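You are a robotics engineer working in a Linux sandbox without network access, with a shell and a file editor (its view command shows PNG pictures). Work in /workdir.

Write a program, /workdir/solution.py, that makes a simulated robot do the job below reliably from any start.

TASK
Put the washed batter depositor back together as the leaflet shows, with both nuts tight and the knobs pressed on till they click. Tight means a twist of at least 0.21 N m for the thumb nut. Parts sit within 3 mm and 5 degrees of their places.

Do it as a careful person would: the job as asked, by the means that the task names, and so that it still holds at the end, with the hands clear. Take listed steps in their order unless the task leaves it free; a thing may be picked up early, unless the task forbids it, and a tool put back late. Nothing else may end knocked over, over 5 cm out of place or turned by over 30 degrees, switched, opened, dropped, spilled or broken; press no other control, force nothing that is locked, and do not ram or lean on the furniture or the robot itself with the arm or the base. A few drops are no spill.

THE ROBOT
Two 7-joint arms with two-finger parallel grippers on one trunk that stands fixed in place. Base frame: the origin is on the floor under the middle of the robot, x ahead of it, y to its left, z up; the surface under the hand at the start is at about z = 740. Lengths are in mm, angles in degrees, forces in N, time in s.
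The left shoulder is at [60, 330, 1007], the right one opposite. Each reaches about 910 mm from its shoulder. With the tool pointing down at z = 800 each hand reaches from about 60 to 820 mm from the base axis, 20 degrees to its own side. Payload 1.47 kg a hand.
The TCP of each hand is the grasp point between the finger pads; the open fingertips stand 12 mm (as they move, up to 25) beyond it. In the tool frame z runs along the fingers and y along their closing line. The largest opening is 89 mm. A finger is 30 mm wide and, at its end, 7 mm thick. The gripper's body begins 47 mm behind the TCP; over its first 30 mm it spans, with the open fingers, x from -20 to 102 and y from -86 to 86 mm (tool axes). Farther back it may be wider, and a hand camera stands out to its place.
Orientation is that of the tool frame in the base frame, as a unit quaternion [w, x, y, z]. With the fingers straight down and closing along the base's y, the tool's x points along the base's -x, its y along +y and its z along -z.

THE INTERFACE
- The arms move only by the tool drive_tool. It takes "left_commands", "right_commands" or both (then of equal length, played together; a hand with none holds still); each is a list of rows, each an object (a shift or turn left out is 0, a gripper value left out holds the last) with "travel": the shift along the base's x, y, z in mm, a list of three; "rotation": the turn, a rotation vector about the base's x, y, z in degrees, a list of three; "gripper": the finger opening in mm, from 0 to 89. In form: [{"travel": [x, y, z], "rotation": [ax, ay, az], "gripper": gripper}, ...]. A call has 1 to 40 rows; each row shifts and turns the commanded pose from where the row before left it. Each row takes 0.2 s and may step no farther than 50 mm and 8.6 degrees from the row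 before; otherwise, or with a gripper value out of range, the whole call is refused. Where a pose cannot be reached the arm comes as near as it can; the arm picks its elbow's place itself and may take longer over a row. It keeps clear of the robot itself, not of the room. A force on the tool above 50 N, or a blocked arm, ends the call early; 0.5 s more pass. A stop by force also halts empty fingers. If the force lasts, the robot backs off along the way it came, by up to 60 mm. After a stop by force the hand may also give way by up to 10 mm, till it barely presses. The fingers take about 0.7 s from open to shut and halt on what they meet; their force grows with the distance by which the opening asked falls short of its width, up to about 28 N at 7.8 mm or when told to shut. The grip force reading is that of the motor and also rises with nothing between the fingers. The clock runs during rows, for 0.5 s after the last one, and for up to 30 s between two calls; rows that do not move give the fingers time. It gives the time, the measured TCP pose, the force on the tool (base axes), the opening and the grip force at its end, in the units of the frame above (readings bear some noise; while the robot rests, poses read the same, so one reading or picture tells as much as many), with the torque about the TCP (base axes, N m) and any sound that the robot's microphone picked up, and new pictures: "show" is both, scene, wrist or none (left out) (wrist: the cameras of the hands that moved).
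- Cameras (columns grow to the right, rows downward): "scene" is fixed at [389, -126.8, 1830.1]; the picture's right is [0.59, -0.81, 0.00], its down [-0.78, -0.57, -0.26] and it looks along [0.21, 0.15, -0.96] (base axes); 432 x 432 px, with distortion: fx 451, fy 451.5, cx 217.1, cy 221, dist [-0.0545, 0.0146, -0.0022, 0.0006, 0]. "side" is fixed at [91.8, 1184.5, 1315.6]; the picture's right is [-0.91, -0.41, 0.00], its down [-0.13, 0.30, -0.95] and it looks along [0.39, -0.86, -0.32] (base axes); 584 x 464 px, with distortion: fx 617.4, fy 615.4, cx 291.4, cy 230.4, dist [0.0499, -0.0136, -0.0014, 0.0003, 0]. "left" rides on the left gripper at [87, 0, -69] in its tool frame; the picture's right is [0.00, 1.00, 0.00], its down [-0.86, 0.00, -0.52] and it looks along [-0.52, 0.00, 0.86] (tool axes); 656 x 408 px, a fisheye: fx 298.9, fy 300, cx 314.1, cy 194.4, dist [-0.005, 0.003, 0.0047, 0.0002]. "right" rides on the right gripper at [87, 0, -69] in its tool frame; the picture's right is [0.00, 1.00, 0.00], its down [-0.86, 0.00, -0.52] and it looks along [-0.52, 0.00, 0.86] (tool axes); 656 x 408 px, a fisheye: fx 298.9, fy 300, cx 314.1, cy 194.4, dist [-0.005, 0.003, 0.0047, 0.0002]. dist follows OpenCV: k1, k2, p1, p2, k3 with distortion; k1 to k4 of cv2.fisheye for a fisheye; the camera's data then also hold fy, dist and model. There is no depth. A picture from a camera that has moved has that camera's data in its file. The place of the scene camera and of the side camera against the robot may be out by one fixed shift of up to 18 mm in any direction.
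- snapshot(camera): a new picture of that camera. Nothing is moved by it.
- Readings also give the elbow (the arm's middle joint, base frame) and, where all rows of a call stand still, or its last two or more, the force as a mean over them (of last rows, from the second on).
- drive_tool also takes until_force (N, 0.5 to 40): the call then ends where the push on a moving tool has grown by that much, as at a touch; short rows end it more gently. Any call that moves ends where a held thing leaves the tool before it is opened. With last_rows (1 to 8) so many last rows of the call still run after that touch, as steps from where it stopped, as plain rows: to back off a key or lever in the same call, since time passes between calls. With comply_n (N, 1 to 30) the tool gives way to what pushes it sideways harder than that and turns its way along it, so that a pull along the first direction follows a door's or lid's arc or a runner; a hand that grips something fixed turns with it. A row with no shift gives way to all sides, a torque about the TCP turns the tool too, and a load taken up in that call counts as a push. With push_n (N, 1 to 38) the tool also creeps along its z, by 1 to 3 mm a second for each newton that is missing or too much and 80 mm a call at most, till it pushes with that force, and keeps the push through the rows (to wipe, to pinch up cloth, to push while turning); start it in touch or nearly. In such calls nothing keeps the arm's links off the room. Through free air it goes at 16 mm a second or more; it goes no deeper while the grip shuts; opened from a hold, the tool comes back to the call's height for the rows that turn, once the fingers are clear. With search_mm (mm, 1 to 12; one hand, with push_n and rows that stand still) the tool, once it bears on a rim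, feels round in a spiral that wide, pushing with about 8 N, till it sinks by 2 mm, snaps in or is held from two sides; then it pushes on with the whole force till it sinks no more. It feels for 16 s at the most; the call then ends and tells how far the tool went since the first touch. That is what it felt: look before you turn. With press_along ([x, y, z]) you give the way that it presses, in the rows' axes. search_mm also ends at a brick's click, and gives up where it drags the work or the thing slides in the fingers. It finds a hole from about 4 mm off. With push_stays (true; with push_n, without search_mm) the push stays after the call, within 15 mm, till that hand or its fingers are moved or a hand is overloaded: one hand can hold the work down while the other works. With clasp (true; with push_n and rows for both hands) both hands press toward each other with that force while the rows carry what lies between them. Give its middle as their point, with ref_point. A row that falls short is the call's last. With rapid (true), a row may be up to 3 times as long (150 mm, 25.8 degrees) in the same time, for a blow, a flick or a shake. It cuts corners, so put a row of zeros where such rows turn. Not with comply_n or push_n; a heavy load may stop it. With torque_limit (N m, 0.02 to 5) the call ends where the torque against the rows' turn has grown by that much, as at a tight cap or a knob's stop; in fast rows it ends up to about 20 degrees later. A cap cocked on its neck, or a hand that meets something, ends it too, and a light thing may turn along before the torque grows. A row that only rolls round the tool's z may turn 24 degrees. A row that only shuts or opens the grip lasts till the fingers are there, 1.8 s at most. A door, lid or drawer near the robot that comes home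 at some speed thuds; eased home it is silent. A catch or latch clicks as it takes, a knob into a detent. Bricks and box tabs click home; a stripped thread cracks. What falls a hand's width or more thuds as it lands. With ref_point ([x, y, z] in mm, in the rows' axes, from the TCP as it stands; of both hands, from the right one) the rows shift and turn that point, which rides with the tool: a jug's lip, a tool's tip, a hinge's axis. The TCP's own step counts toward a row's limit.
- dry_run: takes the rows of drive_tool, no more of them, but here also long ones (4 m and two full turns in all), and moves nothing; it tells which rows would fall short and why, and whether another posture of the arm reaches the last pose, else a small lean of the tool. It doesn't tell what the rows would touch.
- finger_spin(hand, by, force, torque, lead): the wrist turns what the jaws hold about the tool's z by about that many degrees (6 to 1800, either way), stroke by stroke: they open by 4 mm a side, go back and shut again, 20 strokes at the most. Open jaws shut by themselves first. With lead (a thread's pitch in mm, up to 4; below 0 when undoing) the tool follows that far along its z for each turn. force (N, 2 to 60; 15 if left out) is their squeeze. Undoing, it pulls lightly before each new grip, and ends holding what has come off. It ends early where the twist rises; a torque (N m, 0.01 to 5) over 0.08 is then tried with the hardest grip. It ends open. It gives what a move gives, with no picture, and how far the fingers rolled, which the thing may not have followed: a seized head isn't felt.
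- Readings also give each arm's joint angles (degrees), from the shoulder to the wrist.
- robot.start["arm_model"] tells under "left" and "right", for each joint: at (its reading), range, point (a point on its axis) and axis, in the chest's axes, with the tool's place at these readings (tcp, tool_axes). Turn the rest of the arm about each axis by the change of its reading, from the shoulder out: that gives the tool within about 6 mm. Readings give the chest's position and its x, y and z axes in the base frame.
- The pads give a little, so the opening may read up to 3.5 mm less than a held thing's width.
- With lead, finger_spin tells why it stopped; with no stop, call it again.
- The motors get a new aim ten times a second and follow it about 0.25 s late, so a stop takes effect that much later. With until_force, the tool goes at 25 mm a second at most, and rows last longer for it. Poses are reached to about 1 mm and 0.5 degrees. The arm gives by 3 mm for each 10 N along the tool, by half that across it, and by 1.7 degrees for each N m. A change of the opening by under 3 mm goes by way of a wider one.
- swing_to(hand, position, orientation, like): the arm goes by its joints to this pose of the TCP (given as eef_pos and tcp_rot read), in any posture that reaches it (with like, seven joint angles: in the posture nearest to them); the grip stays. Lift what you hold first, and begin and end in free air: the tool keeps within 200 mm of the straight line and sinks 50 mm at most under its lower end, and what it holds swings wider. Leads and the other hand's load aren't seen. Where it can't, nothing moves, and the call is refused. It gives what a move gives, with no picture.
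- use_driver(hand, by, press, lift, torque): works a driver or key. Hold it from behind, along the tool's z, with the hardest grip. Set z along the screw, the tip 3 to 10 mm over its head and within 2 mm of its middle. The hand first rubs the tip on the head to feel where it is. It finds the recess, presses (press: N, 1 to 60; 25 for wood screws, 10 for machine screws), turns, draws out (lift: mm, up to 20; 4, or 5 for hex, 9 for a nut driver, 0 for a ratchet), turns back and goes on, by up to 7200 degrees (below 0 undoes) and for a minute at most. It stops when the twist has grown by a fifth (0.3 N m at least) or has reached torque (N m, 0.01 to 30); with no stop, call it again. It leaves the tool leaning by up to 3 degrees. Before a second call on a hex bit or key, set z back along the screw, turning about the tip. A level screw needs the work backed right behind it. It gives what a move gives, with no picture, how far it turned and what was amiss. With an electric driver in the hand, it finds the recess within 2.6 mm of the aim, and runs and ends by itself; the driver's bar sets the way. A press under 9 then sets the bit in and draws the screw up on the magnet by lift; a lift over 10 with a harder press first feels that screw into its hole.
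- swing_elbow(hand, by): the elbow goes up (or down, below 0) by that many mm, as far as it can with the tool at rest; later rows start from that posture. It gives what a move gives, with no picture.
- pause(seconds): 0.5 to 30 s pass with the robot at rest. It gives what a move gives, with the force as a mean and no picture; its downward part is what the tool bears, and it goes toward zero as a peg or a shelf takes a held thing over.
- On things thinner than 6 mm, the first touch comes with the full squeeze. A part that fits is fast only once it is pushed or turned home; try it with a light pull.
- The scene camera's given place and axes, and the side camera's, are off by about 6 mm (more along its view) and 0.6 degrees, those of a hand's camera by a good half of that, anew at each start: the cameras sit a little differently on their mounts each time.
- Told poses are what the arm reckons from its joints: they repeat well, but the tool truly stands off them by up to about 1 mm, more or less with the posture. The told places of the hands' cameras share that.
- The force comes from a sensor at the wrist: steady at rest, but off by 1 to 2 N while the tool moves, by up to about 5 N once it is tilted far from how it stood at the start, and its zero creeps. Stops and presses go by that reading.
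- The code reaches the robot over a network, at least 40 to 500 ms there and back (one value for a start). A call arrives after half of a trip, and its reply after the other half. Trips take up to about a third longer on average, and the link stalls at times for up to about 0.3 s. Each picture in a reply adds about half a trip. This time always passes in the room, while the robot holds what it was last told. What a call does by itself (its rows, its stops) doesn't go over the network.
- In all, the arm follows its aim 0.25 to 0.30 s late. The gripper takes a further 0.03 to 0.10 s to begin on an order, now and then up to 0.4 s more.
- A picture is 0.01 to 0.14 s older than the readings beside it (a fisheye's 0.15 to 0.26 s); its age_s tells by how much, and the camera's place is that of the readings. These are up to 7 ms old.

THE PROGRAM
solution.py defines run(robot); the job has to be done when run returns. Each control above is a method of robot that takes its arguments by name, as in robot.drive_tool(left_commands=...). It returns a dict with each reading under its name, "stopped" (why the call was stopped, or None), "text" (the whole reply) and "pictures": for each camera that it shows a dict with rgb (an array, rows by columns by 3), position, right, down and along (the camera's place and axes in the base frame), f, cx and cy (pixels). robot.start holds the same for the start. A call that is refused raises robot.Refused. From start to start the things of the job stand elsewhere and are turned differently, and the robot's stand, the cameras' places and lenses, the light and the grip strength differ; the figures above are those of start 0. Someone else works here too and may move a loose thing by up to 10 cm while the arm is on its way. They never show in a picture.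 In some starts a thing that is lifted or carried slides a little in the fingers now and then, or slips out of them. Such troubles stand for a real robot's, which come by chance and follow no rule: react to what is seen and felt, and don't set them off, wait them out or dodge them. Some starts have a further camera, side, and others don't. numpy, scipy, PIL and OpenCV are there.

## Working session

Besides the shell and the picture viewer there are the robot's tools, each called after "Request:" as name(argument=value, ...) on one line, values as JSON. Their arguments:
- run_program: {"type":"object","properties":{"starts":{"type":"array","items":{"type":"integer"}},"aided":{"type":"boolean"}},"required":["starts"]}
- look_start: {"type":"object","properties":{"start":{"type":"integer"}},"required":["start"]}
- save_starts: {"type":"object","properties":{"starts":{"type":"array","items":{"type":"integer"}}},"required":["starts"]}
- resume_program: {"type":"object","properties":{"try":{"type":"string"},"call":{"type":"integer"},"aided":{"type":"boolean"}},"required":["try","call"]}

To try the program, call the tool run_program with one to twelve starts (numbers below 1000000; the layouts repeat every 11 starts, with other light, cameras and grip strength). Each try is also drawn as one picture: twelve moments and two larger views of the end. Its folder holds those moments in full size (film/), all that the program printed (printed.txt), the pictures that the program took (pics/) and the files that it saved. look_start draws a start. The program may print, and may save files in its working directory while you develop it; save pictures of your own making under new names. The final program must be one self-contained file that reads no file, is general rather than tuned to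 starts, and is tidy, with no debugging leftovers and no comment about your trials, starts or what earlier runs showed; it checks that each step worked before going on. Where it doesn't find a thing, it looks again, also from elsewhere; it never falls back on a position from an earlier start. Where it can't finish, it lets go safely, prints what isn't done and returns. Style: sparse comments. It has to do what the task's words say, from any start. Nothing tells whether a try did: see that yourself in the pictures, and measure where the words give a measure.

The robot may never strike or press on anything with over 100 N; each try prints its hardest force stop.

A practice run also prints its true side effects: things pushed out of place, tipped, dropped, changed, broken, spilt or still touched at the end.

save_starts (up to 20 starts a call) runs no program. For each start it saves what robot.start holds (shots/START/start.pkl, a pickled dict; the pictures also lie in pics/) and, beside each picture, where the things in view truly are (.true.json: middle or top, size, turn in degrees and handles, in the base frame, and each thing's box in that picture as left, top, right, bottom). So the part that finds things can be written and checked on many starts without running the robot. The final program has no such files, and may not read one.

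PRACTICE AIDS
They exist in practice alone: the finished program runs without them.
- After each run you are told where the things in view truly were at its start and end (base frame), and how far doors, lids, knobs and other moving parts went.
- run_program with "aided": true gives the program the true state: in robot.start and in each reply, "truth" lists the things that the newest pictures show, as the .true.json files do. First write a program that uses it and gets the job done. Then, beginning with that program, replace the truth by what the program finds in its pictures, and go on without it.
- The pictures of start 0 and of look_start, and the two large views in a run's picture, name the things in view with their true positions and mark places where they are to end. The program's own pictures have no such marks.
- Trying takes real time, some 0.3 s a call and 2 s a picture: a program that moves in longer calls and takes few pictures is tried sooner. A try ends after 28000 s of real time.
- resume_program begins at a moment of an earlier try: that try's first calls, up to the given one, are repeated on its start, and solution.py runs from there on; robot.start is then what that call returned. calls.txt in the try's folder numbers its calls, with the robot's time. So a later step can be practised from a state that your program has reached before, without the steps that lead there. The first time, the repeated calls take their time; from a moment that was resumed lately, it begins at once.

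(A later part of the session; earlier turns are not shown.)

View /workdir/v/p.png

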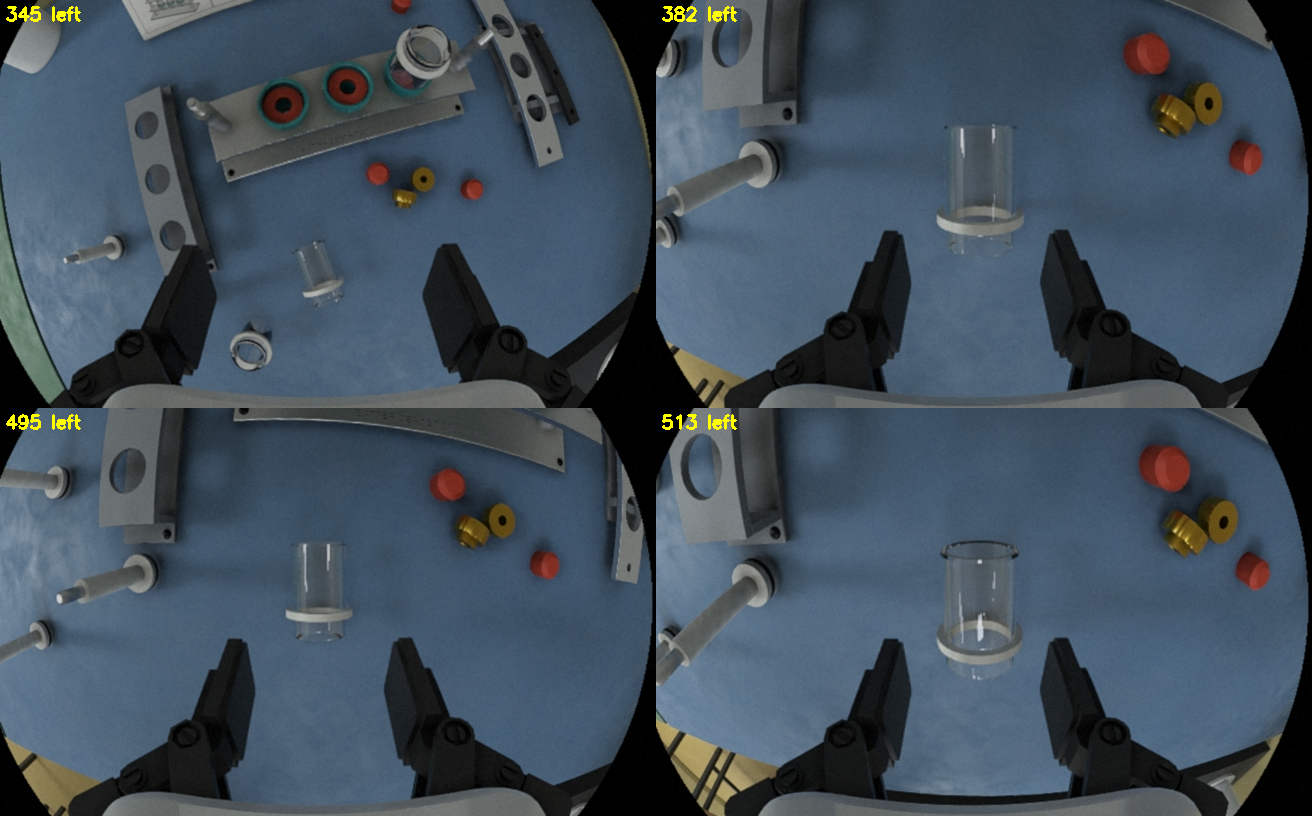

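```bash
cd /workdir && cat src/a_geom.py src/b_vision.py
```

```text
"""Puts the batter depositor together with two arms and their wrist cameras."""
from collections import namedtuple
from copy import copy

import cv2
import numpy as np
from scipy.optimize import linear_sum_assignment
from scipy.spatial.transform import Rotation

UP = np.array([0.0, 0.0, 1.0])
TABLE = 740.0
ZONE = (240.0, 960.0, -720.0, 780.0)


class Trouble(Exception):
    """A move, a grip or a check did not go as it should."""


# ---------------------------------------------------------------- geometry

def unit(v):
    return v / (np.linalg.norm(v, axis=-1, keepdims=True) + 1e-12)


def wrap(angle):
    return (angle + 180.0) % 360.0 - 180.0


def pose(at=(0, 0, 0), turn=np.eye(3)):
    T = np.eye(4)
    T[:3, :3], T[:3, 3] = turn, at
    return T


def spin(vector):
    return Rotation.from_rotvec(vector, degrees=True).as_matrix()


def turn_of(R):
    return Rotation.from_matrix(R).as_rotvec(degrees=True)


def apply(T, points):
    return np.asarray(points) @ T[:3, :3].T + T[:3, 3]


def raised(T, by):
    return pose(UP * by) @ T


def lean_of(T):
    return np.degrees(np.arccos(np.clip(T[2, 2], -1, 1)))


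def yaw_of(T):
    return np.degrees(np.arctan2(T[1, 0], T[0, 0]))


def tool_axes(psi, tilt):
    """Fingers down, the camera toward the bearing psi, the fingers leaning that way by tilt."""
    u = np.array([np.cos(np.radians(psi)), np.sin(np.radians(psi)), 0.0])
    c, s = np.cos(np.radians(tilt)), np.sin(np.radians(tilt))
    return np.column_stack([u * c + UP * s, [u[1], -u[0], 0.0], u * s - UP * c])


def tool_angles(T):
    return (np.degrees(np.arctan2(T[0, 1], -T[1, 1])), np.degrees(np.arctan2(T[2, 0], -T[2, 2])))


def circle(r, z, x=0.0, y=0.0, n=40):
    a = np.arange(n) * 2 * np.pi / n
    return np.column_stack([x + r * np.cos(a), y + r * np.sin(a), np.full(n, float(z))])


def lathe(*profile, y=0.0):
    return np.vstack([circle(r, z, 0.0, y) for r, z in profile])


def block(xs, ys, zs):
    return np.array([[x, y, z] for x in xs for y in ys for z in zs], float)


def slab(width, length, *zs):
    return block((-width / 2, width / 2), (-length / 2, length / 2), zs)


class Shape:
    """Convex solids that show, listed from the bottom up; round marks on top of and under them; solids that hardly show."""

    def __init__(self, colour, solids, marks=(), faint=(), face=None, under=()):
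        self.colour, self.solids, self.bulk, self.face = colour, solids, solids + list(faint), face or self
        self.marks = [(*mark, 1) for mark in marks] + [(*mark, -1) for mark in under]
        self.points, self.all_points = np.vstack(solids), np.vstack(self.bulk)
        self.middle = (self.points.min(0) + self.points.max(0)) / 2
        self.radius = np.hypot(*self.points[:, :2].T).max()
        self.height = self.all_points[:, 2].max()

    def resting(self, level, lean=0.0, bearing=0.0):
        """Its pose on a level surface, with its middle over the origin."""
        R = spin(UP * bearing) @ spin([0, lean, 0])
        return pose([*-(R @ self.middle)[:2], level - (self.all_points @ R[2]).min()], R)

    def outline(self, T, eye, count=70):
        """Points of the edges seen from the eye, with their outward normals."""
        eye = apply(np.linalg.inv(T), eye)
        w = unit(self.middle - eye)
        u = unit(np.cross(w, [0.6, 0.8, 0.01]))
        basis = np.column_stack([u, np.cross(w, u), w])

        def flat(points):
            q = (points - eye) @ basis
            return q[:, :2] / np.maximum(q[:, 2:], 1.0)

        def hull(points):
            return points[cv2.convexHull(np.float32(flat(points) * 100), returnPoints=False).ravel()]

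        loops = [hull(s) for s in self.solids]
        edges = [(i, loop, 1) for i, loop in enumerate(loops)]
        edges += [(i, hull(mark), -1) for i, mark, facing in self.marks if facing * unit(eye - mark.mean(0))[2] > 0.15]
        sides = [np.roll(loop, -1, 0) - loop for _, loop, _ in edges]
        lengths = [np.linalg.norm(s, axis=1) for s in sides]
        step = sum(n.sum() for n in lengths) / count
        points, normals = [], []
        for (i, loop, sign), side, length in zip(edges, sides, lengths):
            ends = np.cumsum(length)
            n = max(10, int(ends[-1] / step))
            s = (np.arange(n) + 0.5) * ends[-1] / n
            k = np.searchsorted(ends, s)
            p = loop[k] + side[k] * (1 - (ends[k] - s) / length[k])[:, None]
            normal = unit(np.cross(side[k], p - eye)) * sign
            probe, seen = flat(p + normal), np.ones(n, bool)
            for j, other in enumerate(loops):
                if (i - j) * w[2] > 0 or (j != i and self.colour and sign > 0):
                    a = flat(other)
                    d, q = np.roll(a, -1, 0) - a, probe[:, None] - a
                    seen &= (d[:, 0] * q[..., 1] - d[:, 1] * q[..., 0]).min(1) < 0
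            points.append(p[seen])
            normals.append(normal[seen])
        return apply(T, np.vstack(points)), np.vstack(normals) @ T[:3, :3].T


PITCH, STUD = 62.0, 122.0
SHELF, POST_TOP, STUD_TOP = 66.0, 125.0, 149.0
SLOTS = (-PITCH, 0.0, PITCH)
POSTS = [lathe((7.5, 6), (7.5, POST_TOP), y=y) for y in (-STUD, STUD)]
STUDS = [lathe((4, POST_TOP), (4, STUD_TOP), y=y) for y in (-STUD, STUD)]
FRAME_TOPS = [slab(90.1, 300.2, 6.9), slab(60.4, 276.3, SHELF)]
FRAME = Shape('metal', FRAME_TOPS)
FRAME_EDGES = Shape(None, FRAME_TOPS + POSTS + STUDS,
                    [(1, circle(15.4, SHELF, 0, y)) for y in SLOTS]
                    + [(0, circle(3.6, 8.5, x, y)) for x in (-36, 36) for y in (-142, 142)])
RING = lathe((17.8, 0), (18.4, 0.6), (18.4, 5.2), (17.6, 6))
KNOB = lathe((12, 0.4), (12, 17.3), (8, 21))
SHAFT = lathe((7.5, 16), (7.5, 85))
PLATE_HOLES = [(0, circle(19.65, 8, 0, y)) for y in SLOTS]
SHAPES = {
    'nozzle': Shape('teal', [lathe((5, 0), (15, 20), (15, 28)), lathe((22.9, 28), (22.9, 42.8), (21, 44))],
                    face=Shape(None, [lathe((23.2, 27.8), (23.2, 43.5), (20.8, 44))],
                               [(0, circle(19.6, 41.6)), (0, circle(7.8, 30.4))])),
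    'ring': Shape('red', [RING], face=Shape(None, [RING], [(0, circle(7.8, 5.9))])),
    'barrel': Shape('white', [lathe((23, 45), (23, 50))], faint=[lathe((19, 0), (19, 64))],
                    face=Shape(None, [lathe((23.2, 43.7), (23.2, 50))])),
    'plate': Shape('metal', [slab(54, 276, 8.0)], PLATE_HOLES, [slab(54, 276, 0.0)],
                   Shape(None, [slab(54, 276, 0.0, 8.0)], PLATE_HOLES + [(0, circle(4.6, 8, 0, y)) for y in (-STUD, STUD)])),
    'nut': Shape('yellow', [lathe((8, 0), (8, 6)), lathe((13.6, 6.5), (13.6, 18))],
                 face=Shape(None, [circle(13.6, 17.9)], [(0, circle(4, 17.9))])),
    'piston': Shape('white', [lathe((15.5, 13), (15.5, 16)), SHAFT], faint=[lathe((15.5, 0), (15.5, 13)), lathe((4, 85), (4, 105))],
                    face=Shape(None, [lathe((15.4, 13.8), (15.4, 16.3)), SHAFT, lathe((4, 85), (4, 104.3)), circle(2.8, 104.8)])),
    'bar': Shape('dark', [slab(24, 160, 0.0, 8.0)],
                 face=Shape(None, [slab(24, 160, 0.0, 8.0)], [(0, circle(4.5, 8, 0, y)) for y in SLOTS])),
    'knob': Shape('red', [KNOB], face=Shape(None, [KNOB])),
}

# the edges by which a part is known from any side
ALL_ROUND = {
    'barrel': Shape(None, [lathe((19, 0), (19, 43)), lathe((23.2, 43.7), (23.2, 50))]),
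    'nut': Shape(None, [lathe((8, 0), (8, 6)), lathe((13.7, 6.2), (13.7, 17.9))], [(1, circle(4, 17.9)), (1, circle(13.6, 17.9))],
                 under=[(0, circle(4, 0)), (0, circle(8, 0)), (1, circle(13.6, 6.2))]),
    'knob': Shape(None, [KNOB], [(0, circle(8, 21))], under=[(0, circle(4, 0)), (0, circle(12, 0))]),
}
IN_PLACE = {'ring': Shape(None, [circle(7.8, 5.9)]),
            'piston': Shape(None, [lathe((7.5, 66), (7.5, 85)), lathe((4, 85), (4, 104.3)), circle(2.8, 104.8)])}

# width, grip: the part's width and height where it is gripped; floor: what the fingers stay above; depth: most pad
# beyond the grip; tilt: most lean of the tool when fitting; seat: the part's height on the frame; entry: length of
# the fit; slots: its places along the frame; leans: how it may lie once it has fallen
Spec = namedtuple('Spec', 'width grip floor depth tilt seat entry slots leans')
SPECS = {
    'nozzle': Spec(46, 38.0, 28, 8, 62, 38.0, 28, SLOTS, (59, 180)),
    'ring': Spec(37, 4.5, 0, 3, 13, 69.0, 13, SLOTS, ()),
    'barrel': Spec(38, 58.0, 50, 7, 36, 75.0, 7, SLOTS, (85, 180)),
    'plate': Spec(54, 4.0, -9, 7, 36, 125.0, 24, (0.0,), ()),
    'nut': Spec(28, 12.0, 3, 7, 0, 133.0, 16, (-STUD, STUD), (49, 90, 180)),
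    'piston': Spec(15, 78.0, 65, 11, 42, 75.0, 64, SLOTS, (96,)),
    'bar': Spec(24, 4.0, -9, 7, 36, 160.0, 20, (0.0,), ()),
    'knob': Spec(24, 12.0, 1, 9, 36, 168.0, 12, SLOTS, (90, 180)),
}
FALLEN_GRIPS = {'nozzle': (46, 36.0), 'barrel': (46, 47.0), 'nut': (28, 12.0), 'piston': (15, 72.0), 'knob': (24, 10.0)}
# where along a lying part the fingers may catch hold of it, and how far past its axis they then reach
CATCHES = {'nozzle': ((30, 6),), 'barrel': ((32, 7), (14, 7), (50, 7)), 'nut': ((10, 6),), 'knob': ((10, 6),),
           'piston': ((8, -9), (8, 6), (50, 5), (85, 4))}
FLAT, FASTENERS = ('plate', 'bar'), ('nut', 'knob')
# points at which a part shows its own colour from above
BARE = {'nozzle': circle(13, 31), 'ring': circle(11, 6), 'barrel': circle(21.3, 50), 'nut': circle(8.5, 18), 'knob': circle(5, 21),
        'piston': block([0], [0], np.arange(70, 100, 2)),
        'plate': block((-18, 0, 18), (-105, -92, -31, 31, 92, 105), [8]), 'bar': block((-7, 0, 7), (-73, -45, -18, 18, 45, 73), [8])}
REST_TOP = 16.0


# ---------------------------------------------------------------- the gripper

CAMERA_MOUNT = pose((86.7, -0.1, -69.56), np.array([[0, -0.8558, -0.5173], [1, 0, 0], [0, -0.5173, 0.8558]]))


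def fingertip(width):
    """How far the fingertips stand beyond the TCP at this opening."""
    return np.sqrt(55.0 ** 2 - (35.465 - (88.8 - width) / 2) ** 2) - 30.0


def gripper_boxes(width):
    """The fingers' boxes and the body's boxes in the tool frame, as (x, y, z) ranges."""
    y, z = width / 2, fingertip(width)
    finger = [((-15.3, 15.3), (y, y + 7.5), (z - 38, z)),
              ((-9, 9), (y + 7, y + 14.5), (z - 38, z - 9)),
              ((-15, 15), (y, y + 22), (z - 50, z - 36)),
              ((-15, 15), (y + 8, min(y + 51, 87)), (-66, z - 47))]
    fingers = finger + [(xs, (-ys[1], -ys[0]), zs) for xs, ys, zs in finger]
    body = [((-24, 27), (-50, 50), (-100, -49)), ((-38, 38), (-52, 52), (-150, -100)), ((-61, -30), (-17, 17), (-122, -82)),
            ((72, 111), (-15, 15), (-96, -56)), ((30, 80), (-9, 9), (-130, -78)), ((-46, 46), (-54, 54), (-290, -150))]
    return fingers, body


def skin(box, step):
    """Points spread over the faces of a box."""
    ticks = [np.linspace(a, b, int(np.ceil((b - a) / step)) + 1) for a, b in box]
    points = np.stack(np.meshgrid(*ticks), -1).reshape(-1, 3)
    return points[(np.isclose(points, points.min(0)) | np.isclose(points, points.max(0))).any(1)]


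FINGER_LINES = [((-15.2, 0.4, -33), (-15.2, 0.4, -5), (0, -1, 0), 12),
                ((-11, 0.4, -0.7), (11, 0.4, -0.7), (0, -1, 0), 12),
                ((15.0, 3, -1.3), (15.0, 6, -1.3), (0, 0, 1), 4),
                ((15.45, 7.3, -2), (15.45, 7.3, -9), (0, 1, 0), 5),
                ((7.5, 14.3, -15), (7.5, 14.3, -27), (0, 1, 0), 7)]


def finger_edges(width):
    """The fingers' edges that the hand's own camera sees, with their outward normals."""
    tip = np.array([0, width / 2 - 0.004 * (88.8 - width), fingertip(width)])
    points, normals = [], []
    for mirror in (np.array([1, 1, 1.0]), np.array([1, -1, 1.0])):
        for a, b, out, n in FINGER_LINES:
            p = (np.linspace(a, b, n) + tip) * mirror
            normal = unit(np.cross(p[-1] - p[0], p - CAMERA_MOUNT[:3, 3]))
            points.append(p)
            normals.append(normal * np.sign(normal @ (out * mirror))[:, None])
    return np.vstack(points), np.vstack(normals)


def hold(kind, width, height, tilt, limits):
    """The tool's pose in a part's frame for a grip at this tilt, with as much pad on the part as the limits allow.

    Each limit is the tool's tilt over a surface and the grip's height above that surface."""
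    side, depth = np.meshgrid(np.arange(-14, 14.1, 0.5), np.arange(0.5, SPECS[kind].depth + 0.1, 0.5))
    worth = np.minimum(15.3 - abs(side), 10) * depth - 0.01 * abs(side)
    for angle, room in limits:
        t = np.radians(angle)
        worth *= 15.3 * abs(np.sin(t)) + side * np.sin(t) + depth * np.cos(t) < room - 1.49
    if not worth.any():
        return None
    R, k = tool_axes(90 if kind in FLAT else 0, tilt), worth.argmax()
    return pose(UP * height - R @ [side.flat[k], 0, fingertip(width) - depth.flat[k]], R)


# ---------------------------------------------------------------- seeing

def ramp(value, low, high):
    return np.clip((value - low) / (high - low), 0, 1)


def sample(image, uv, how=cv2.INTER_LINEAR):
    flat = np.float32(uv).reshape(-1, 1, 2)
    out = [cv2.remap(image, flat[i:i + 30000], None, how) for i in range(0, len(flat), 30000)]
    return np.concatenate(out).reshape(uv.shape[:-1] + image.shape[2:])


class View:
    """One picture of a hand's camera, with its colours sorted."""

    def __init__(self, picture, width, fix=np.eye(4)):
        u, _, vt = np.linalg.svd(np.column_stack([picture[k] for k in ('right', 'down', 'along')]))
        self.told = pose(picture['position'], u @ vt)
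        self.tool = self.told @ np.linalg.inv(CAMERA_MOUNT)
        self.focal = np.array([picture['f'], picture.get('fy', picture['f'])])
        self.centre = np.array([picture['cx'], picture['cy']])
        self.dist, self.width, self.plain = picture['dist'], width, None
        self.mount(fix)
        self.sort_colours(picture['rgb'])
        self.mask_hand()

    def mount(self, fix):
        self.camera = self.told @ fix
        self.eye = self.camera[:3, 3]

    def project(self, points):
        q = (points - self.eye) @ self.camera[:3, :3]
        r = np.hypot(q[..., 0], q[..., 1]) + 1e-9
        t = np.minimum(np.arctan2(r, q[..., 2]), 1.5)
        k, t2 = self.dist, t * t
        bent = t * (1 + t2 * (k[0] + t2 * (k[1] + t2 * (k[2] + t2 * k[3]))))
        return q[..., :2] * (bent / r)[..., None] * self.focal + self.centre

    def rays(self):
        """The directions, near enough, in which every second pixel looks."""
        q = (np.dstack(np.indices(self.clear.shape)[::-1, ::2, ::2]) + 0.5 - self.centre) / self.focal
        t = np.linalg.norm(q, axis=2, keepdims=True)
        return np.dstack([unit(q) * np.sin(t), np.cos(t)]) @ self.camera[:3, :3].T

    def pixel(self, point):
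        """The size in mm of a pixel at this point."""
        return np.linalg.norm(point - self.eye) / self.focal[0]

    def sort_colours(self, rgb):
        image = cv2.GaussianBlur(np.float32(rgb), (0, 0), 0.7)
        few = image[::4, ::4].reshape(-1, 3)
        blue = few[(few[:, 2] > 1.25 * few[:, 0]) & (few[:, 2] > 1.08 * few[:, 1]) & (few[:, 2] > 25)]
        mat = np.median(blue, 0) if len(blue) > 200 else np.array([80.0, 105.0, 135.0])
        self.image = np.float32(image / mat * [0.6, 0.78, 1.0])
        r, g, b = np.moveaxis(self.image + 0.02, 2, 0)
        red = ramp(1 - g / r, 0.3, 0.5) * ramp(1 - b / r, 0.2, 0.4) * ramp(r, 0.2, 0.3)
        yellow = ramp(1 - b / g, 0.3, 0.5) * ramp(r / g, 0.9, 1.05) * (1 - red) * ramp(r, 0.15, 0.25)
        teal = ramp(1 - r / g, 0.3, 0.48) * ramp(g / b, 0.78, 0.88) * ramp(g, 0.08, 0.13)
        grey = ramp(r / b, 0.7, 0.9) * (1 - red) * (1 - yellow)
        maps = dict(red=red, yellow=yellow, teal=teal, white=grey * ramp(r, 0.55, 0.9), metal=grey * ramp(r, 0.5, 0.75),
                    dark=ramp(r, 0.5, 0.3) * ramp(r / b, 0.65, 0.85) * (1 - red),
                    mat=ramp(r / b, 0.86, 0.76) * ramp(g / b, 0.95, 0.88) * (1 - teal) * ramp(b, 0.2, 0.3))
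        self.maps = {name: np.uint8(share * 255) for name, share in maps.items()}

    def mask_hand(self):
        rows, cols = np.indices(self.image.shape[:2])
        clear = np.uint8(np.hypot(cols - self.centre[0], rows - self.centre[1]) < 1.04 * self.focal[0])
        clear[:3], clear[-3:] = 0, 0
        fingers, body = gripper_boxes(self.width)
        for box in fingers + body[:1]:
            outline = cv2.convexHull(np.int32(self.project(apply(self.tool, skin(box, 12)))))
            cv2.fillConvexPoly(clear, outline, 0)
        self.clear = cv2.erode(clear, np.ones((5, 5), np.uint8))

    def shows(self, points):
        return sample(self.clear, self.project(points)) > 0

    def has(self, colour, points):
        uv = self.project(points)
        return sample(self.maps[colour], uv) / 255 * sample(self.clear, uv)

    def edges(self, points, normals, reach, colour=None):
        """Pixels and normals of the points, how far out the nearest edges lie, and which were found."""
        uv = self.project(points)
        along = unit(self.project(points + 0.1 * np.cross(normals, unit(points - self.eye))) - uv)
        n = np.column_stack([along[:, 1], -along[:, 0]])
        n *= np.sign(((self.project(points + 0.1 * normals) - uv) * n).sum(1))[:, None]
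        s = np.arange(-np.ceil(reach) - 2, np.ceil(reach) + 2.1, 0.5)
        at = (uv[:, None, None] + s[:, None, None] * n[:, None, None]
              + np.arange(-1, 2)[:, None] * along[:, None, None])
        profile = sample(self.image, at, cv2.INTER_CUBIC).mean(2)
        change = np.linalg.norm(profile[:, 5:-3] - profile[:, 3:-5], axis=2)
        if colour:
            share = sample(self.maps[colour], at).mean(2) / 255
            change = np.sqrt(change) * np.maximum(share[:, 1:-7] - share[:, 7:-1], 0)
        peak = np.ones(change.shape, bool)
        peak[:, 1:] &= change[:, 1:] >= change[:, :-1]
        peak[:, :-1] &= change[:, :-1] >= change[:, 1:]
        k = np.argmax(change * peak * np.exp(-0.5 * (s[4:-4] / reach) ** 2), axis=1)
        each = np.arange(len(k))
        window = profile[each[:, None], k[:, None] + np.arange(9)]
        step = window[:, 0] - window[:, -1]
        mix = ((window - window[:, -1:]) * step[:, None]).sum(2) / ((step ** 2).sum(1)[:, None] + 1e-9)
        off = s[k] + 0.5 * (np.clip(mix, 0, 1).sum(1) - 0.5)
        found = (change[each, k] > (0.08 if colour else 0.04)) & (np.linalg.norm(step, axis=1) > 0.08)
        return uv, n, off, found


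SLIDE = np.eye(6)[:2]
SLIDE_AND_TURN = np.eye(6)[[0, 1, 5]]
FREE = np.eye(6)[:5]


def fit(shape, T, views, moves=SLIDE, reaches=(4, 2, 1, 0.7), stiff=0.02):
    """Moves the pose till the outline lies on the pictures' edges. Gives it and the share that does."""
    total, match = np.zeros(len(moves)), 0.0
    for reach in reaches:
        middle = apply(T, shape.middle)
        rows, offs, seen = [], [], 0
        for view in views:
            points, normals = shape.outline(T, view.eye, 90 + int(shape.radius))
            shown = view.shows(points)
            seen += max(shown.sum(), 0.5 * len(points))
            if shown.sum() < 8:
                continue
            points, normals, size = points[shown], normals[shown], view.pixel(middle)
            uv, n, off, found = view.edges(points, normals, max(1.5, reach / size), shape.colour)
            speed = moves[:, None, :3] + np.cross(np.radians(moves[:, None, 3:]), points - middle)
            slope = ((view.project(points + 0.05 * speed) - uv) * n).sum(2).T / 0.05
            scale = max(0.6, reach / size / 3)
            rows.append(slope[found] / scale)
            offs.append(off[found] / scale)
        if not rows:
            return T, 0.0
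        A, off, x = np.vstack(rows), np.concatenate(offs), np.zeros(len(moves))
        for _ in range(5):
            # blur makes a coloured thing look a little smaller
            b = off - (np.clip(np.median(off - A @ x), -1.7, 0) if shape.colour and len(off) else 0)
            w = 1 / (1 + (b - A @ x) ** 2)
            x = np.linalg.solve((A.T * w) @ A + np.eye(len(x)) * stiff, (A.T * w) @ b - stiff * total)
        total += x
        twist = x @ moves
        T = pose(middle + twist[:3], spin(twist[3:])) @ pose(-middle) @ T
        match = (abs(b - A @ x) < 1.3).sum() / seen
    return T, match


def search(view, shape, rest, zone, least=0.4):
    """Places where the shape, lying as in the pose rest, shows in its colour: (score, pose), best first."""
    hits, tile = [], 60.0
    ticks = np.arange(-tile / 2, tile / 2, 2.5 if shape.radius < 50 else 4.0)
    grid = block(ticks, ticks, [0.0])
    probes = apply(rest, shape.middle + 0.8 * (shape.points[::7] - shape.middle))
    tiles = block(np.arange(zone[0], zone[1], tile) + tile / 2, np.arange(zone[2], zone[3], tile) + tile / 2, [0.0])
    coarse = block(ticks[1::4], ticks[1::4], [0.0])
    worth = view.has(shape.colour, tiles[:, None, None] + coarse[:, None] + probes).mean(2).max(1) > 0.25
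    for centre in tiles[worth]:
        size = view.pixel(centre + rest[:3, 3])
        if size > 0.09 * shape.radius + 0.7:
            continue
        points, normals = shape.outline(pose(centre) @ rest, view.eye, 36 + int(shape.radius / 3))
        margin = max(1.8 + shape.radius / 60, 1.4 * size)
        inner, outer = points - margin * normals, points + margin * normals
        near = grid[view.has(shape.colour, grid[:, None] + inner[::5]).mean(1) > 0.75 * least]
        if len(near):
            weight = np.exp(8 * (normals @ normals.T - 1)).sum(1) ** -0.7
            shown = view.shows(near[:, None] + inner) & view.shows(near[:, None] + outer)
            edge = view.has(shape.colour, near[:, None] + inner) * (1 - view.has(shape.colour, near[:, None] + outer))
            score = (edge * shown) @ weight / np.maximum(shown @ weight, 0.7 * weight.sum())
            hits += [(s, centre + p) for s, p in zip(score, near) if s > least]
    best = []
    for s, p in sorted(hits, key=lambda hit: -hit[0]):
        if all(np.linalg.norm(p - q) > 15 for _, q in best):
            best.append((s, p))
    return [(s, pose(p) @ rest) for s, p in best]


def search_flat(view, shape, level, barred):
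    """Likely poses of a flat part that lies at this level under the camera, from the edges in a straightened picture."""
    ticks = np.arange(-330, 330, 2.0)
    plane = block(ticks, ticks, [0.0]).reshape(len(ticks), -1, 3) + [*view.eye[:2], level + shape.height]
    uv = view.project(plane)
    top = cv2.GaussianBlur(sample(view.image, uv), (0, 0), 0.8)
    usable = cv2.erode(sample(view.clear, uv) * ~barred(plane), np.ones((5, 5), np.uint8))
    gx, gy = np.gradient(top, axis=(0, 1))
    slopes = [np.linalg.norm(gx * np.cos(a) + gy * np.sin(a), axis=2) for a in np.arange(12) * np.pi / 12]
    edges = [np.pad(cv2.dilate(np.uint16(40 * ramp(slopes[k] - 2 * slopes[k - 6], 0.004, 0.025)) * usable, np.ones((2, 2))), 80)
             for k in range(12)]
    hits = []
    for yaw in range(0, 180, 3):
        T = pose(turn=spin(UP * yaw))
        points, normals = shape.face.outline(T, UP * 1e4, 70)
        ways = np.rint(np.arctan2(normals[:, 1], normals[:, 0]) * 12 / np.pi).astype(int) % 12
        score = sum(edges[k][i:i + len(ticks), j:j + len(ticks)] for (i, j), k in zip(np.rint(points[:, :2] / 2).astype(int) + 80, ways))
        k = np.unravel_index(score.argmax(), score.shape)
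        hits.append((score[k] / 40 / len(points), pose(plane[k] - UP * shape.height) @ T))
    best = []
    for score, T in sorted(hits, key=lambda hit: -hit[0]):
        if score > 0.3 and all(np.linalg.norm((T - other)[:3, 3]) > 12 for other in best):
            best.append(T)
    return best[:4]


def mount_fix(x):
    return pose(x[:3], spin(x[3:6]))


def camera_shift(finger_views):
    """A first guess of the camera's place on the hand, from where the dark fingers show."""
    shifts = block(np.arange(-7.5, 7.6, 0.75), np.arange(-7.5, 7.6, 0.75), np.arange(-18, 18.1, 1.0))
    score = np.zeros(len(shifts))
    for view in finger_views:
        view.mount(np.eye(4))
        points, normals = finger_edges(view.width)
        points, normals = apply(view.tool, points[::2]), normals[::2] @ view.tool[:3, :3].T
        moved = points - (shifts @ view.told[:3, :3].T)[:, None]
        inner, outer = (sample(view.maps['mat'], view.project(moved + d * normals)) / 255 for d in (-0.8, 0.8))
        score += (outer * (1 - inner)).sum(1)
    return shifts[np.argmax(score)]


def calibrate(frame, frame_views, finger_views):
    """How the camera sits on the hand and where the frame stands for this arm, and the share of edges that agree."""
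    def placed(x):
        return pose(frame[:3, 3] + x[7:10], spin(UP * x[10]) @ frame[:3, :3])

    def sightings(x, reach, finger_reach):
        found = []
        for view in finger_views:
            view.mount(mount_fix(x))
            points, normals = finger_edges(view.width)
            points, normals = apply(view.tool, points), normals @ view.tool[:3, :3].T
            uv, n, off, ok = view.edges(points, normals, finger_reach)
            found.append((view, None, points[ok], (uv + off[:, None] * n)[ok], n[ok]))
        for i, view in enumerate(frame_views if reach else ()):
            view.mount(mount_fix(x))
            T = pose(x[11 + 3 * i:14 + 3 * i]) @ placed(x)
            points, normals = FRAME_EDGES.outline(T, view.eye, 420)
            uv, n, off, ok = view.edges(points, normals, reach)
            local = apply(np.linalg.inv(T), points)
            ok &= view.shows(points) & (np.hypot(local[:, 0], abs(local[:, 1]) - STUD) > 9)
            found.append((view, i, local[ok], (uv + off[:, None] * n)[ok], n[ok]))
        return found

    def errors(x, found):
        out, fix, T = [], mount_fix(x), placed(x)
        for view, i, points, uv, n in found:
            view.mount(fix)
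            points = points if i is None else apply(T, points) + x[11 + 3 * i:14 + 3 * i]
            out.append(((view.project(points) - uv) * n).sum(1) + (x[6] if i is None else 0))
        return np.concatenate(out)

    x = np.zeros(11 + 3 * len(frame_views))
    x[:3] = camera_shift(finger_views)
    for reach, finger_reach in ((0, 4), (10, 4), (6, 4), (4, 3), (3, 3), (2, 2), (2, 2)):
        found, soft = sightings(x, reach, finger_reach), max(0.4, (reach or finger_reach) / 5)
        prior = np.r_[[0.02] * 3, [0.2 if reach else 100] * 3, 2, 0.01, 0.01, 5, 0.01, [3] * (len(x) - 11)]

        e, step = errors(x, found), np.zeros(len(x))
        A = np.column_stack([(errors(x + d, found) - e) / 0.01 for d in np.eye(len(x)) * 0.01])
        for _ in range(12):
            w = 1 / (1 + ((e + A @ step) / soft) ** 2)
            step = -np.linalg.solve((A.T * w) @ A + np.diag(prior ** 2), (A.T * w) @ e + prior ** 2 * x)
        x = x + step
    agree = np.mean(abs(errors(x, found)) < 0.7)
    for view in frame_views + finger_views:
        view.mount(mount_fix(x))
        view.mask_hand()
    return mount_fix(x), placed(x), agree
```

```bash
cd /workdir && cat src/d_room.py
```

```text
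# ---------------------------------------------------------------- the room

CORNER, CELL, CELLS = np.array([120.0, -860.0]), 2.0, (520, 860)


def disc(diameter):
    return cv2.getStructuringElement(cv2.MORPH_ELLIPSE, (2 * int(diameter / 2) + 1,) * 2)


def cell_of(points):
    ij = np.rint((np.asarray(points)[..., :2] - CORNER) / CELL).astype(int)
    return np.clip(ij[..., 0], 0, CELLS[0] - 1), np.clip(ij[..., 1], 0, CELLS[1] - 1)


def footprint(points):
    return cv2.convexHull(np.int32(np.column_stack(cell_of(points)[::-1])))


def under(points, grow):
    """The cells under these points and round them."""
    mask = cv2.fillConvexPoly(np.zeros(CELLS, np.uint8), footprint(points), 1)
    return cv2.dilate(mask, disc(2 * grow / CELL)) > 0


def zone_round(point, reach):
    return point[0] - reach, point[0] + reach, point[1] - reach, point[1] + reach


def postures(kind, step):
    """The leans and bearings in which a part may lie, upright first."""
    return [(lean, bearing) for lean in (0,) + SPECS[kind].leans for bearing in range(0, 360, step if lean % 180 else 360)]


class Part:
    def __init__(self, kind, T, score=0.0, slot=None):
        self.kind, self.shape, self.spec = kind, SHAPES[kind], SPECS[kind]
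        self.T, self.score, self.slot = T, score, slot
        self.misses, self.relays, self.tried = 0, 0, ()

    @property
    def at(self):
        return apply(self.T, self.shape.middle)

    @property
    def points(self):
        return apply(self.T, self.shape.all_points)

    @property
    def fallen(self):
        return self.kind not in FLAT and lean_of(self.T) > 25

    @property
    def form(self):
        """The shape by which its pose is measured."""
        return ALL_ROUND.get(self.kind, self.shape) if self.fallen else self.shape.face

    @property
    def moves(self):
        """The ways in which its pose on the table is open."""
        if self.kind in FLAT:
            return SLIDE_AND_TURN
        if not 25 < lean_of(self.T) < 155:
            return SLIDE
        return np.vstack([SLIDE_AND_TURN, np.r_[0, 0, 0, unit(np.cross(UP, self.T[:3, 2]))]])

    def examine(self, views):
        """Tries every way in which it may lie, for a part whose colour shows much the same in all. Gives the best and its match."""
        fits, ray = [], self.at - views[0].eye
        for lean, bearing in postures(self.kind, 30):
            rest = self.shape.resting(self.points[:, 2].min(), lean, bearing)
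            at = self.at + ray * (apply(rest, self.shape.middle) - self.at)[2] / ray[2]
            T, match = fit(ALL_ROUND[self.kind], pose(at * [1, 1, 0]) @ rest, views, SLIDE_AND_TURN if lean % 180 else SLIDE, stiff=0.05)
            fits.append((T, match - 0.1 * (lean > 0) * views[0].pixel(at)))
        return max(fits, key=lambda f: f[1])

    def gone(self, view):
        """Whether the view plainly shows the mat where the part should be."""
        size = view.pixel(self.at)
        if size > 0.06 * self.shape.radius + 0.8 or not view.shows(self.at[None])[0]:
            return False
        points, normals = self.shape.outline(self.T, view.eye, 40)
        probes = points - (2.0 if self.kind == 'barrel' else 3.0) * normals
        return view.has('mat', probes).mean() > 0.62 and view.has(self.shape.colour, probes).mean() < 0.2

    def succeed(self, others):
        """Takes over what was learnt under earlier entries for the same thing."""
        for other in filter(self.clashes, others):
            self.misses, self.relays = max(self.misses, other.misses), max(self.relays, other.relays)
            self.tried = max(self.tried, other.tried, key=len)

    def distance(self, other):
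        return np.linalg.norm((self.at - other.at)[:2])

    def clashes(self, other):
        room = 0.72 * (min(self.shape.radius, 40) + min(other.shape.radius, 40))
        return self.shape.colour == other.shape.colour and self.distance(other) < room

    def like(self, other):
        return self.kind == other.kind and (self.kind in FASTENERS or self.T[:3, 2] @ other.T[:3, 2] > 0.7)


class Room:
    """What stands on the table. Space is free where the mat has been seen through it."""
    LEVELS = np.array([3.0, 18.0, 33.0, 48.0])

    def __init__(self, frame):
        xs, ys = (CORNER[i] + 0.5 * CELL + np.arange(0, CELLS[i], 2) * CELL for i in (0, 1))
        self.voxels = np.stack(np.meshgrid(xs, ys, TABLE + self.LEVELS, indexing='ij'), -1).astype(np.float32)
        self.mat, self.seen = np.zeros((2,) + self.voxels.shape[:3], np.int16)
        self.frame, self.parts, self.toppled = frame, [], {'nozzle'}
        self.rails = np.zeros(CELLS, bool)

    def carve(self, view):
        uv = view.project(self.voxels)
        shown = sample(view.clear, uv) > 0
        self.seen += shown
        self.mat += shown & (sample(view.maps['mat'], uv) > 150)

    def vacate(self, part):
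        if part.kind not in FLAT and part.points[:, 2].min() < TABLE + 4:
            self.mat[(under(part.points, 3) & ~self.beyond)[::2, ::2]] += 2

    def pin_fixtures(self):
        """Keeps what stands on the mat for good from being worn away by its reflections in later views."""
        free = self.beyond | self.rails | under(apply(self.frame, FRAME_TOPS[0]), 50)
        for part in self.loose():
            free |= under(part.points, 12)
        core = cv2.morphologyEx(np.uint8(self.fixture & ~free), cv2.MORPH_OPEN, disc(16))
        core = cv2.erode(core, disc(3))[::2, ::2, None] & (self.seen > 3) & (self.LEVELS < 40)
        self.mat[core > 0] = -10000

    def chart(self):
        """Works out the heights of the fixtures and of what lies beyond the mat."""
        solid = np.uint8((self.mat < 2) & ((self.mat < 1) | (self.seen > 3))).repeat(2, 0).repeat(2, 1)
        foot = cv2.morphologyEx(solid[..., 0], cv2.MORPH_OPEN, disc(20))
        labels = cv2.connectedComponents(foot)[1]
        self.beyond = (labels > 0) & np.isin(labels, np.r_[labels[0], labels[-1], labels[:, 0], labels[:, -1]])
        self.fixture = foot > 0
        inside = np.nonzero((~self.beyond[70:330]).mean(0) > 0.5)[0]
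        self.sides = CORNER[1] + CELL * inside[[0, -1]]
        beyond = np.uint8(self.beyond)
        near = cv2.dilate(beyond, np.ones((71, 71), np.uint8)) > 0
        low = np.float32((solid * (self.LEVELS + 12)).max(2) * (~near | (solid[..., 0] > 0)))
        for part in self.loose():
            if part.kind not in FLAT and part.score > 1.25 and part.points[:, 2].min() < TABLE + 4:
                low[under(part.points, 3)] = 0
        low[self.rails] = np.minimum(low[self.rails], REST_TOP)
        low[under(apply(self.frame, FRAME_TOPS[0]), 12)] = 0
        low = cv2.morphologyEx(cv2.morphologyEx(low, cv2.MORPH_CLOSE, disc(3)), cv2.MORPH_OPEN, disc(5))
        broad = cv2.dilate(cv2.morphologyEx(beyond, cv2.MORPH_OPEN, np.ones((91, 91), np.uint8)), disc(25)) > 0
        leaning = np.minimum(12 + 2.1 * CELL * cv2.distanceTransform(beyond, cv2.DIST_L2, 5), 280)
        self.ground = np.where(self.beyond, np.where(broad, leaning, 240), low)
        self.ground[:, :inside[0]] = self.ground[:, inside[-1]:] = 330
        self.ground[:70] = 0

    def tops(self, parts):
        tops = np.full(CELLS, TABLE, np.float32)
        solids = [apply(self.frame, solid) for solid in FRAME_EDGES.solids] + [apply(p.T, solid) for p in parts for solid in p.shape.bulk]
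        for points in sorted(solids, key=lambda points: points[:, 2].max()):
            cv2.fillConvexPoly(tops, footprint(points), points[:, 2].max())
        return tops

    def heights(self, without=None, parts=None):
        """The height of the top of things over each cell, leaving out one part and what it lies on."""
        ground, tops = np.float32(self.ground + TABLE), self.tops([p for p in parts or self.parts if p is not without])
        if without and without.slot is None:
            near, foot = under(without.points, 45) & ~self.beyond, without.points[:, 2].min()
            ground[near & (self.rails | ~self.fixture) if without.kind in FLAT else under(without.points, 8) & ~self.fixture] = TABLE
            if foot > TABLE + 5:
                tops[near & (tops < foot + 3) & (tops > foot - 5)] = foot - 5
                if self.ground[cell_of(without.at)]:
                    ground[near] = np.minimum(ground[near], foot - 5)
        return np.maximum(ground, tops)

    def suited(self, view, kind):
        """For a white part, the view without the pale things that it would not stand out against."""
        if SHAPES[kind].colour != 'white':
            return view
        if view.plain is None:
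            tops = np.where(self.beyond, 1, (self.ground - 10) * self.fixture) + TABLE
            tops = np.maximum(tops, self.tops([p for p in self.parts if p.kind in FLAT or p.slot is not None]))
            rays, pale = view.rays(), False
            rays = rays / np.maximum(-rays[..., 2:], 0.05)
            for z in np.arange(TABLE + 0.5, min(tops.max(), view.eye[2]), 6):
                pale = pale | (tops[cell_of(view.eye + rays * (view.eye[2] - z))] > z)
            view.plain = copy(view)
            view.plain.clear = view.clear * cv2.resize(cv2.erode(np.uint8(~pale), disc(3)), view.clear.shape[::-1])
        return view.plain

    def hidden(self, point, eye):
        """Whether the depositor stands between the eye and a point."""
        top = max([SHELF] + [p.spec.seat + p.shape.height for p in self.parts if p.slot is not None])
        line = apply(np.linalg.inv(self.frame), np.linspace(point, eye, 80))
        within = (abs(line[:, 0]) < 31) & (abs(line[:, 1]) < 139) & (line[:, 2] < top + 3)
        return within.any() and not (within[0] and line[0, 2] > SHELF)

    def loose(self, kind=None):
        return [p for p in self.parts if p.slot is None and kind in (None, p.kind)]

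    def open_slots(self, kind):
        return [s for s in SPECS[kind].slots if not any(p.kind == kind and p.slot == s for p in self.parts)]

    def missing(self, kind):
        return len(self.open_slots(kind)) > sum(p.misses < 2 for p in self.loose(kind))

    def spot(self, view, kind, level, zone, aloft=False):
        """The round parts of a kind that the view shows on the mat, or aloft on something at this level."""
        shape, rests = SHAPES[kind], postures(kind, 15)[:None if kind in self.toppled else 1]

        def possible(at):
            barred = self.fixture if shape.colour == 'white' else self.beyond
            return aloft or not (barred[cell_of(at)] or self.hidden(at, view.eye))

        view = view if aloft else self.suited(view, kind)
        hits = [(score, T) for lean, bearing in rests
                for score, T in search(view, shape, shape.resting(level, lean, bearing), zone, 0.42 if lean else 0.5)
                if possible(apply(T, shape.middle))]
        tried = []
        for score, T in sorted(hits, key=lambda hit: -hit[0]):
            part = Part(kind, T)
            if sum(part.clashes(p) and part.like(p) for p in tried) < 3:
                part.T, match = fit(shape, T, [view], part.moves, stiff=0.1 if part.fallen else 0.02)
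                if kind == 'barrel' and part.fallen:
                    part.T, glass = fit(part.form, part.T, [view], SLIDE_AND_TURN, (2, 1), 0.1)
                    body = apply(part.T, block((-7, 0, 7), (-7, 0, 7), (10, 18, 26)))
                    match = 0.5 * match + 0.8 * glass + 0.3 * (view.shows(body) - view.has('mat', body)).mean()
                part.score = score + match - 0.1 * view.pixel(part.at) - 0.12 * part.fallen
                tried.append(part)
        return [part for part in tried if part.score > 1.1]

    def weigh(self, part, views):
        """Refines a find with the nearest views that show it, and rates it by how well they all agree."""
        views = [view for view in views if view.shows(part.points[::9]).mean() > 0.8 and not self.hidden(part.at, view.eye)]
        views = [self.suited(view, part.kind) for view in sorted(views, key=lambda view: view.pixel(part.at))[:4]]
        if views and part.kind in FASTENERS and part.kind in self.toppled:
            part.T, match = part.examine(views[:2])
            part.score = 0.5 * part.score + match + 0.2
        elif len(views) > 1:
            part.T, match = fit(part.form if part.fallen else part.shape, part.T, views, part.moves, (5, 2.5, 1), 0.1)
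            part.score = 0.5 * part.score + match

    def merge(self, found, views):
        """Takes in what was found, and drops what the views show not to be there."""
        for part in self.loose():
            if any(view.pixel(part.at) < 1.2 and view.shows(part.at[None])[0] for view in views):
                part.score = min(part.score, 1.3)
        fresh, kept = [], []
        for part in sorted(found, key=lambda p: -p.score):
            if sum(part.clashes(p) and part.like(p) for p in fresh) < 3:
                self.weigh(part, views)
                fresh.append(part)
        for part in sorted(self.loose() + fresh, key=lambda p: -p.score):
            rival = next((p for p in kept if p.clashes(part)), None)
            if rival:
                rival.succeed([part])
            elif not any(part.gone(view) for view in views):
                if part.score > 1.25 or sum(p.kind == part.kind for p in kept) < len(self.open_slots(part.kind)):
                    kept.append(part)
        self.parts = [p for p in self.parts if p.slot is not None] + kept

    def notice(self, views, zone=ZONE):
        """Brings the list of loose round parts up to date from views that show the same state."""
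        level, kinds = self.frame[2, 3], [k for k in SPECS if k not in FLAT and self.open_slots(k)]
        self.merge([p for view in views for kind in kinds for p in self.spot(view, kind, level, zone)], views)
        kinds = [k for k in kinds if self.missing(k) and k not in self.toppled]
        if kinds:
            self.toppled.update(kinds)
            self.merge([p for view in views for kind in kinds for p in self.spot(view, kind, level, zone)], views)
        self.chart()

    def in_slot(self, kind, seat, views):
        """The pose of the part that the views show at a seat or not far above it, or None."""
        shape, moves, found = IN_PLACE.get(kind, SHAPES[kind].face), np.eye(6)[:3] * [[0.3], [0.3], [1]], []
        for height in np.arange(0, min(SPECS[kind].entry, 30) + 5, 4):
            T, match = fit(shape, raised(seat, height), views, moves, (3, 1.5, 0.7), stiff=1.0)
            colour = max(view.has(SHAPES[kind].colour, apply(T, BARE[kind])).mean() for view in views)
            found.append((match + 0.3 * colour - 0.004 * height, match, colour, T))
        _, match, colour, T = max(found, key=lambda f: f[0])
        log('  in slot', kind, (T - seat)[:3, 3], match, colour)
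        return T if match > 0.45 and colour > 0.42 and np.linalg.norm((T - seat)[:2, 3]) < 3 else None

    def notice_seated(self, kind, views):
        """Seeks parts that have fallen into their places, or nearly so."""
        for slot in self.open_slots(kind):
            seat = self.frame @ pose((0, slot, SPECS[kind].seat))
            T = self.in_slot(kind, seat, views)
            if T is not None:
                home = abs((T - seat)[2, 3]) < 2.5 and kind not in FASTENERS
                part = Part(kind, seat, slot=slot) if home else Part(kind, T, 2.0)
                part.succeed(self.loose(kind))
                self.parts = [p for p in self.parts if p.kind != kind or not p.clashes(part)] + [part]

    def notice_aloft(self, kind, view):
        """Seeks round parts that have fallen onto the depositor or onto something else."""
        fitted, found = [p for p in self.parts if p.slot is not None], []
        tops = np.maximum(self.tops(fitted + [p for p in self.loose() if p.kind in FLAT]), TABLE + self.ground * self.fixture * ~self.beyond)
        near = under(circle(240, 0, *view.eye[:2]), 0) & (tops > TABLE + 10)
        for level in np.unique(np.rint(tops[near] / 3) * 3):
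            top = cv2.morphologyEx(np.uint8(near & (abs(tops - level) < 2)), cv2.MORPH_OPEN, disc(5))
            if top.any():
                spread, cells = cv2.dilate(top, disc(8)), np.argwhere(top) * CELL + CORNER
                zone = np.column_stack([cells.min(0) - 20, cells.max(0) + 20]).ravel()
                found += [part for part in self.spot(view, kind, np.median(tops[top > 0]), zone, True)
                          if spread[cell_of(part.at)] and part.score > 1.38 and not any(part.clashes(p) and part.like(p) for p in fitted)]
        self.merge(found, [view])

    def notice_astray(self, kind, views):
        """Seeks parts that have fallen and are not to be seen on the mat."""
        self.toppled.add(kind)
        if kind in FLAT:
            self.notice_flat(kind, views)
            if any(np.hypot(*(p.T - self.frame)[:2, 3]) < 6 and abs(p.T[:3, 1] @ self.frame[:3, 1]) > 0.997 for p in self.loose(kind)):
                self.notice_seated(kind, views[-1:])
        else:
            self.notice_seated(kind, views[-1:])
            if self.missing(kind):
                self.notice_aloft(kind, views[-1])

    def notice_flat(self, kind, views):
        """Seeks the plate or the bar: on its rest, or if it has fallen at any height and askew."""
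        shape, found, astray = SHAPES[kind], [], kind in self.toppled
        barred = self.beyond | (under(apply(self.frame, FRAME_TOPS[1]), 0) & (not astray))
        moves, reaches = (np.eye(6), (8, 6, 4, 2, 1)) if astray else (SLIDE_AND_TURN, (4, 2, 1))
        for view in views[-1:] if astray else views:
            for level in np.arange(0, shape.height + SPECS[kind].seat + 30, REST_TOP) if astray else [REST_TOP]:
                for T in search_flat(view, shape, self.frame[2, 3] + level, lambda points: barred[cell_of(points)]):
                    T, match = fit(shape.face, T, [view], moves, (6, 3, 1.5, 1), 0.1 if astray else 0.02)
                    inside = apply(T, BARE[kind])
                    inside = inside[view.shows(inside)]
                    if len(inside) > 8 and view.has('mat', inside).mean() < 0.2 and not barred[cell_of(T[:3, 3])]:
                        shade = sample(view.image, view.project(inside))[:, 0]
                        if ((shade < 0.62) == (kind == 'bar')).mean() > 0.8:
                            found.append(Part(kind, T, match - shade.std() / shade.mean()))
        found = sorted(found, key=lambda p: -p.score)[:8]
        for part in found:
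            near = sorted(views, key=lambda view: view.pixel(part.at) - view.shows(part.points).mean())[:3]
            part.T, match = fit(shape.face, part.T, near, moves, reaches)
            part.score = (part.score + match) / 2
        log('flat', [(round(p.score, 2), p.at, turn_of(p.T[:3, :3]).round(1)) for p in sorted(found, key=lambda p: -p.score)[:4]])
        best = max(found, key=lambda p: p.score, default=None)
        if best and best.score > (0.6 if astray else 0.5):
            best.score += 1
            best.succeed(self.loose(kind))
            best.relays = max(best.relays, int(astray))
            self.parts = [p for p in self.parts if p.kind != kind or not p.clashes(best) and p.misses] + [best]
            if not astray:
                self.rails |= under(best.points, 20)
            self.chart()
```

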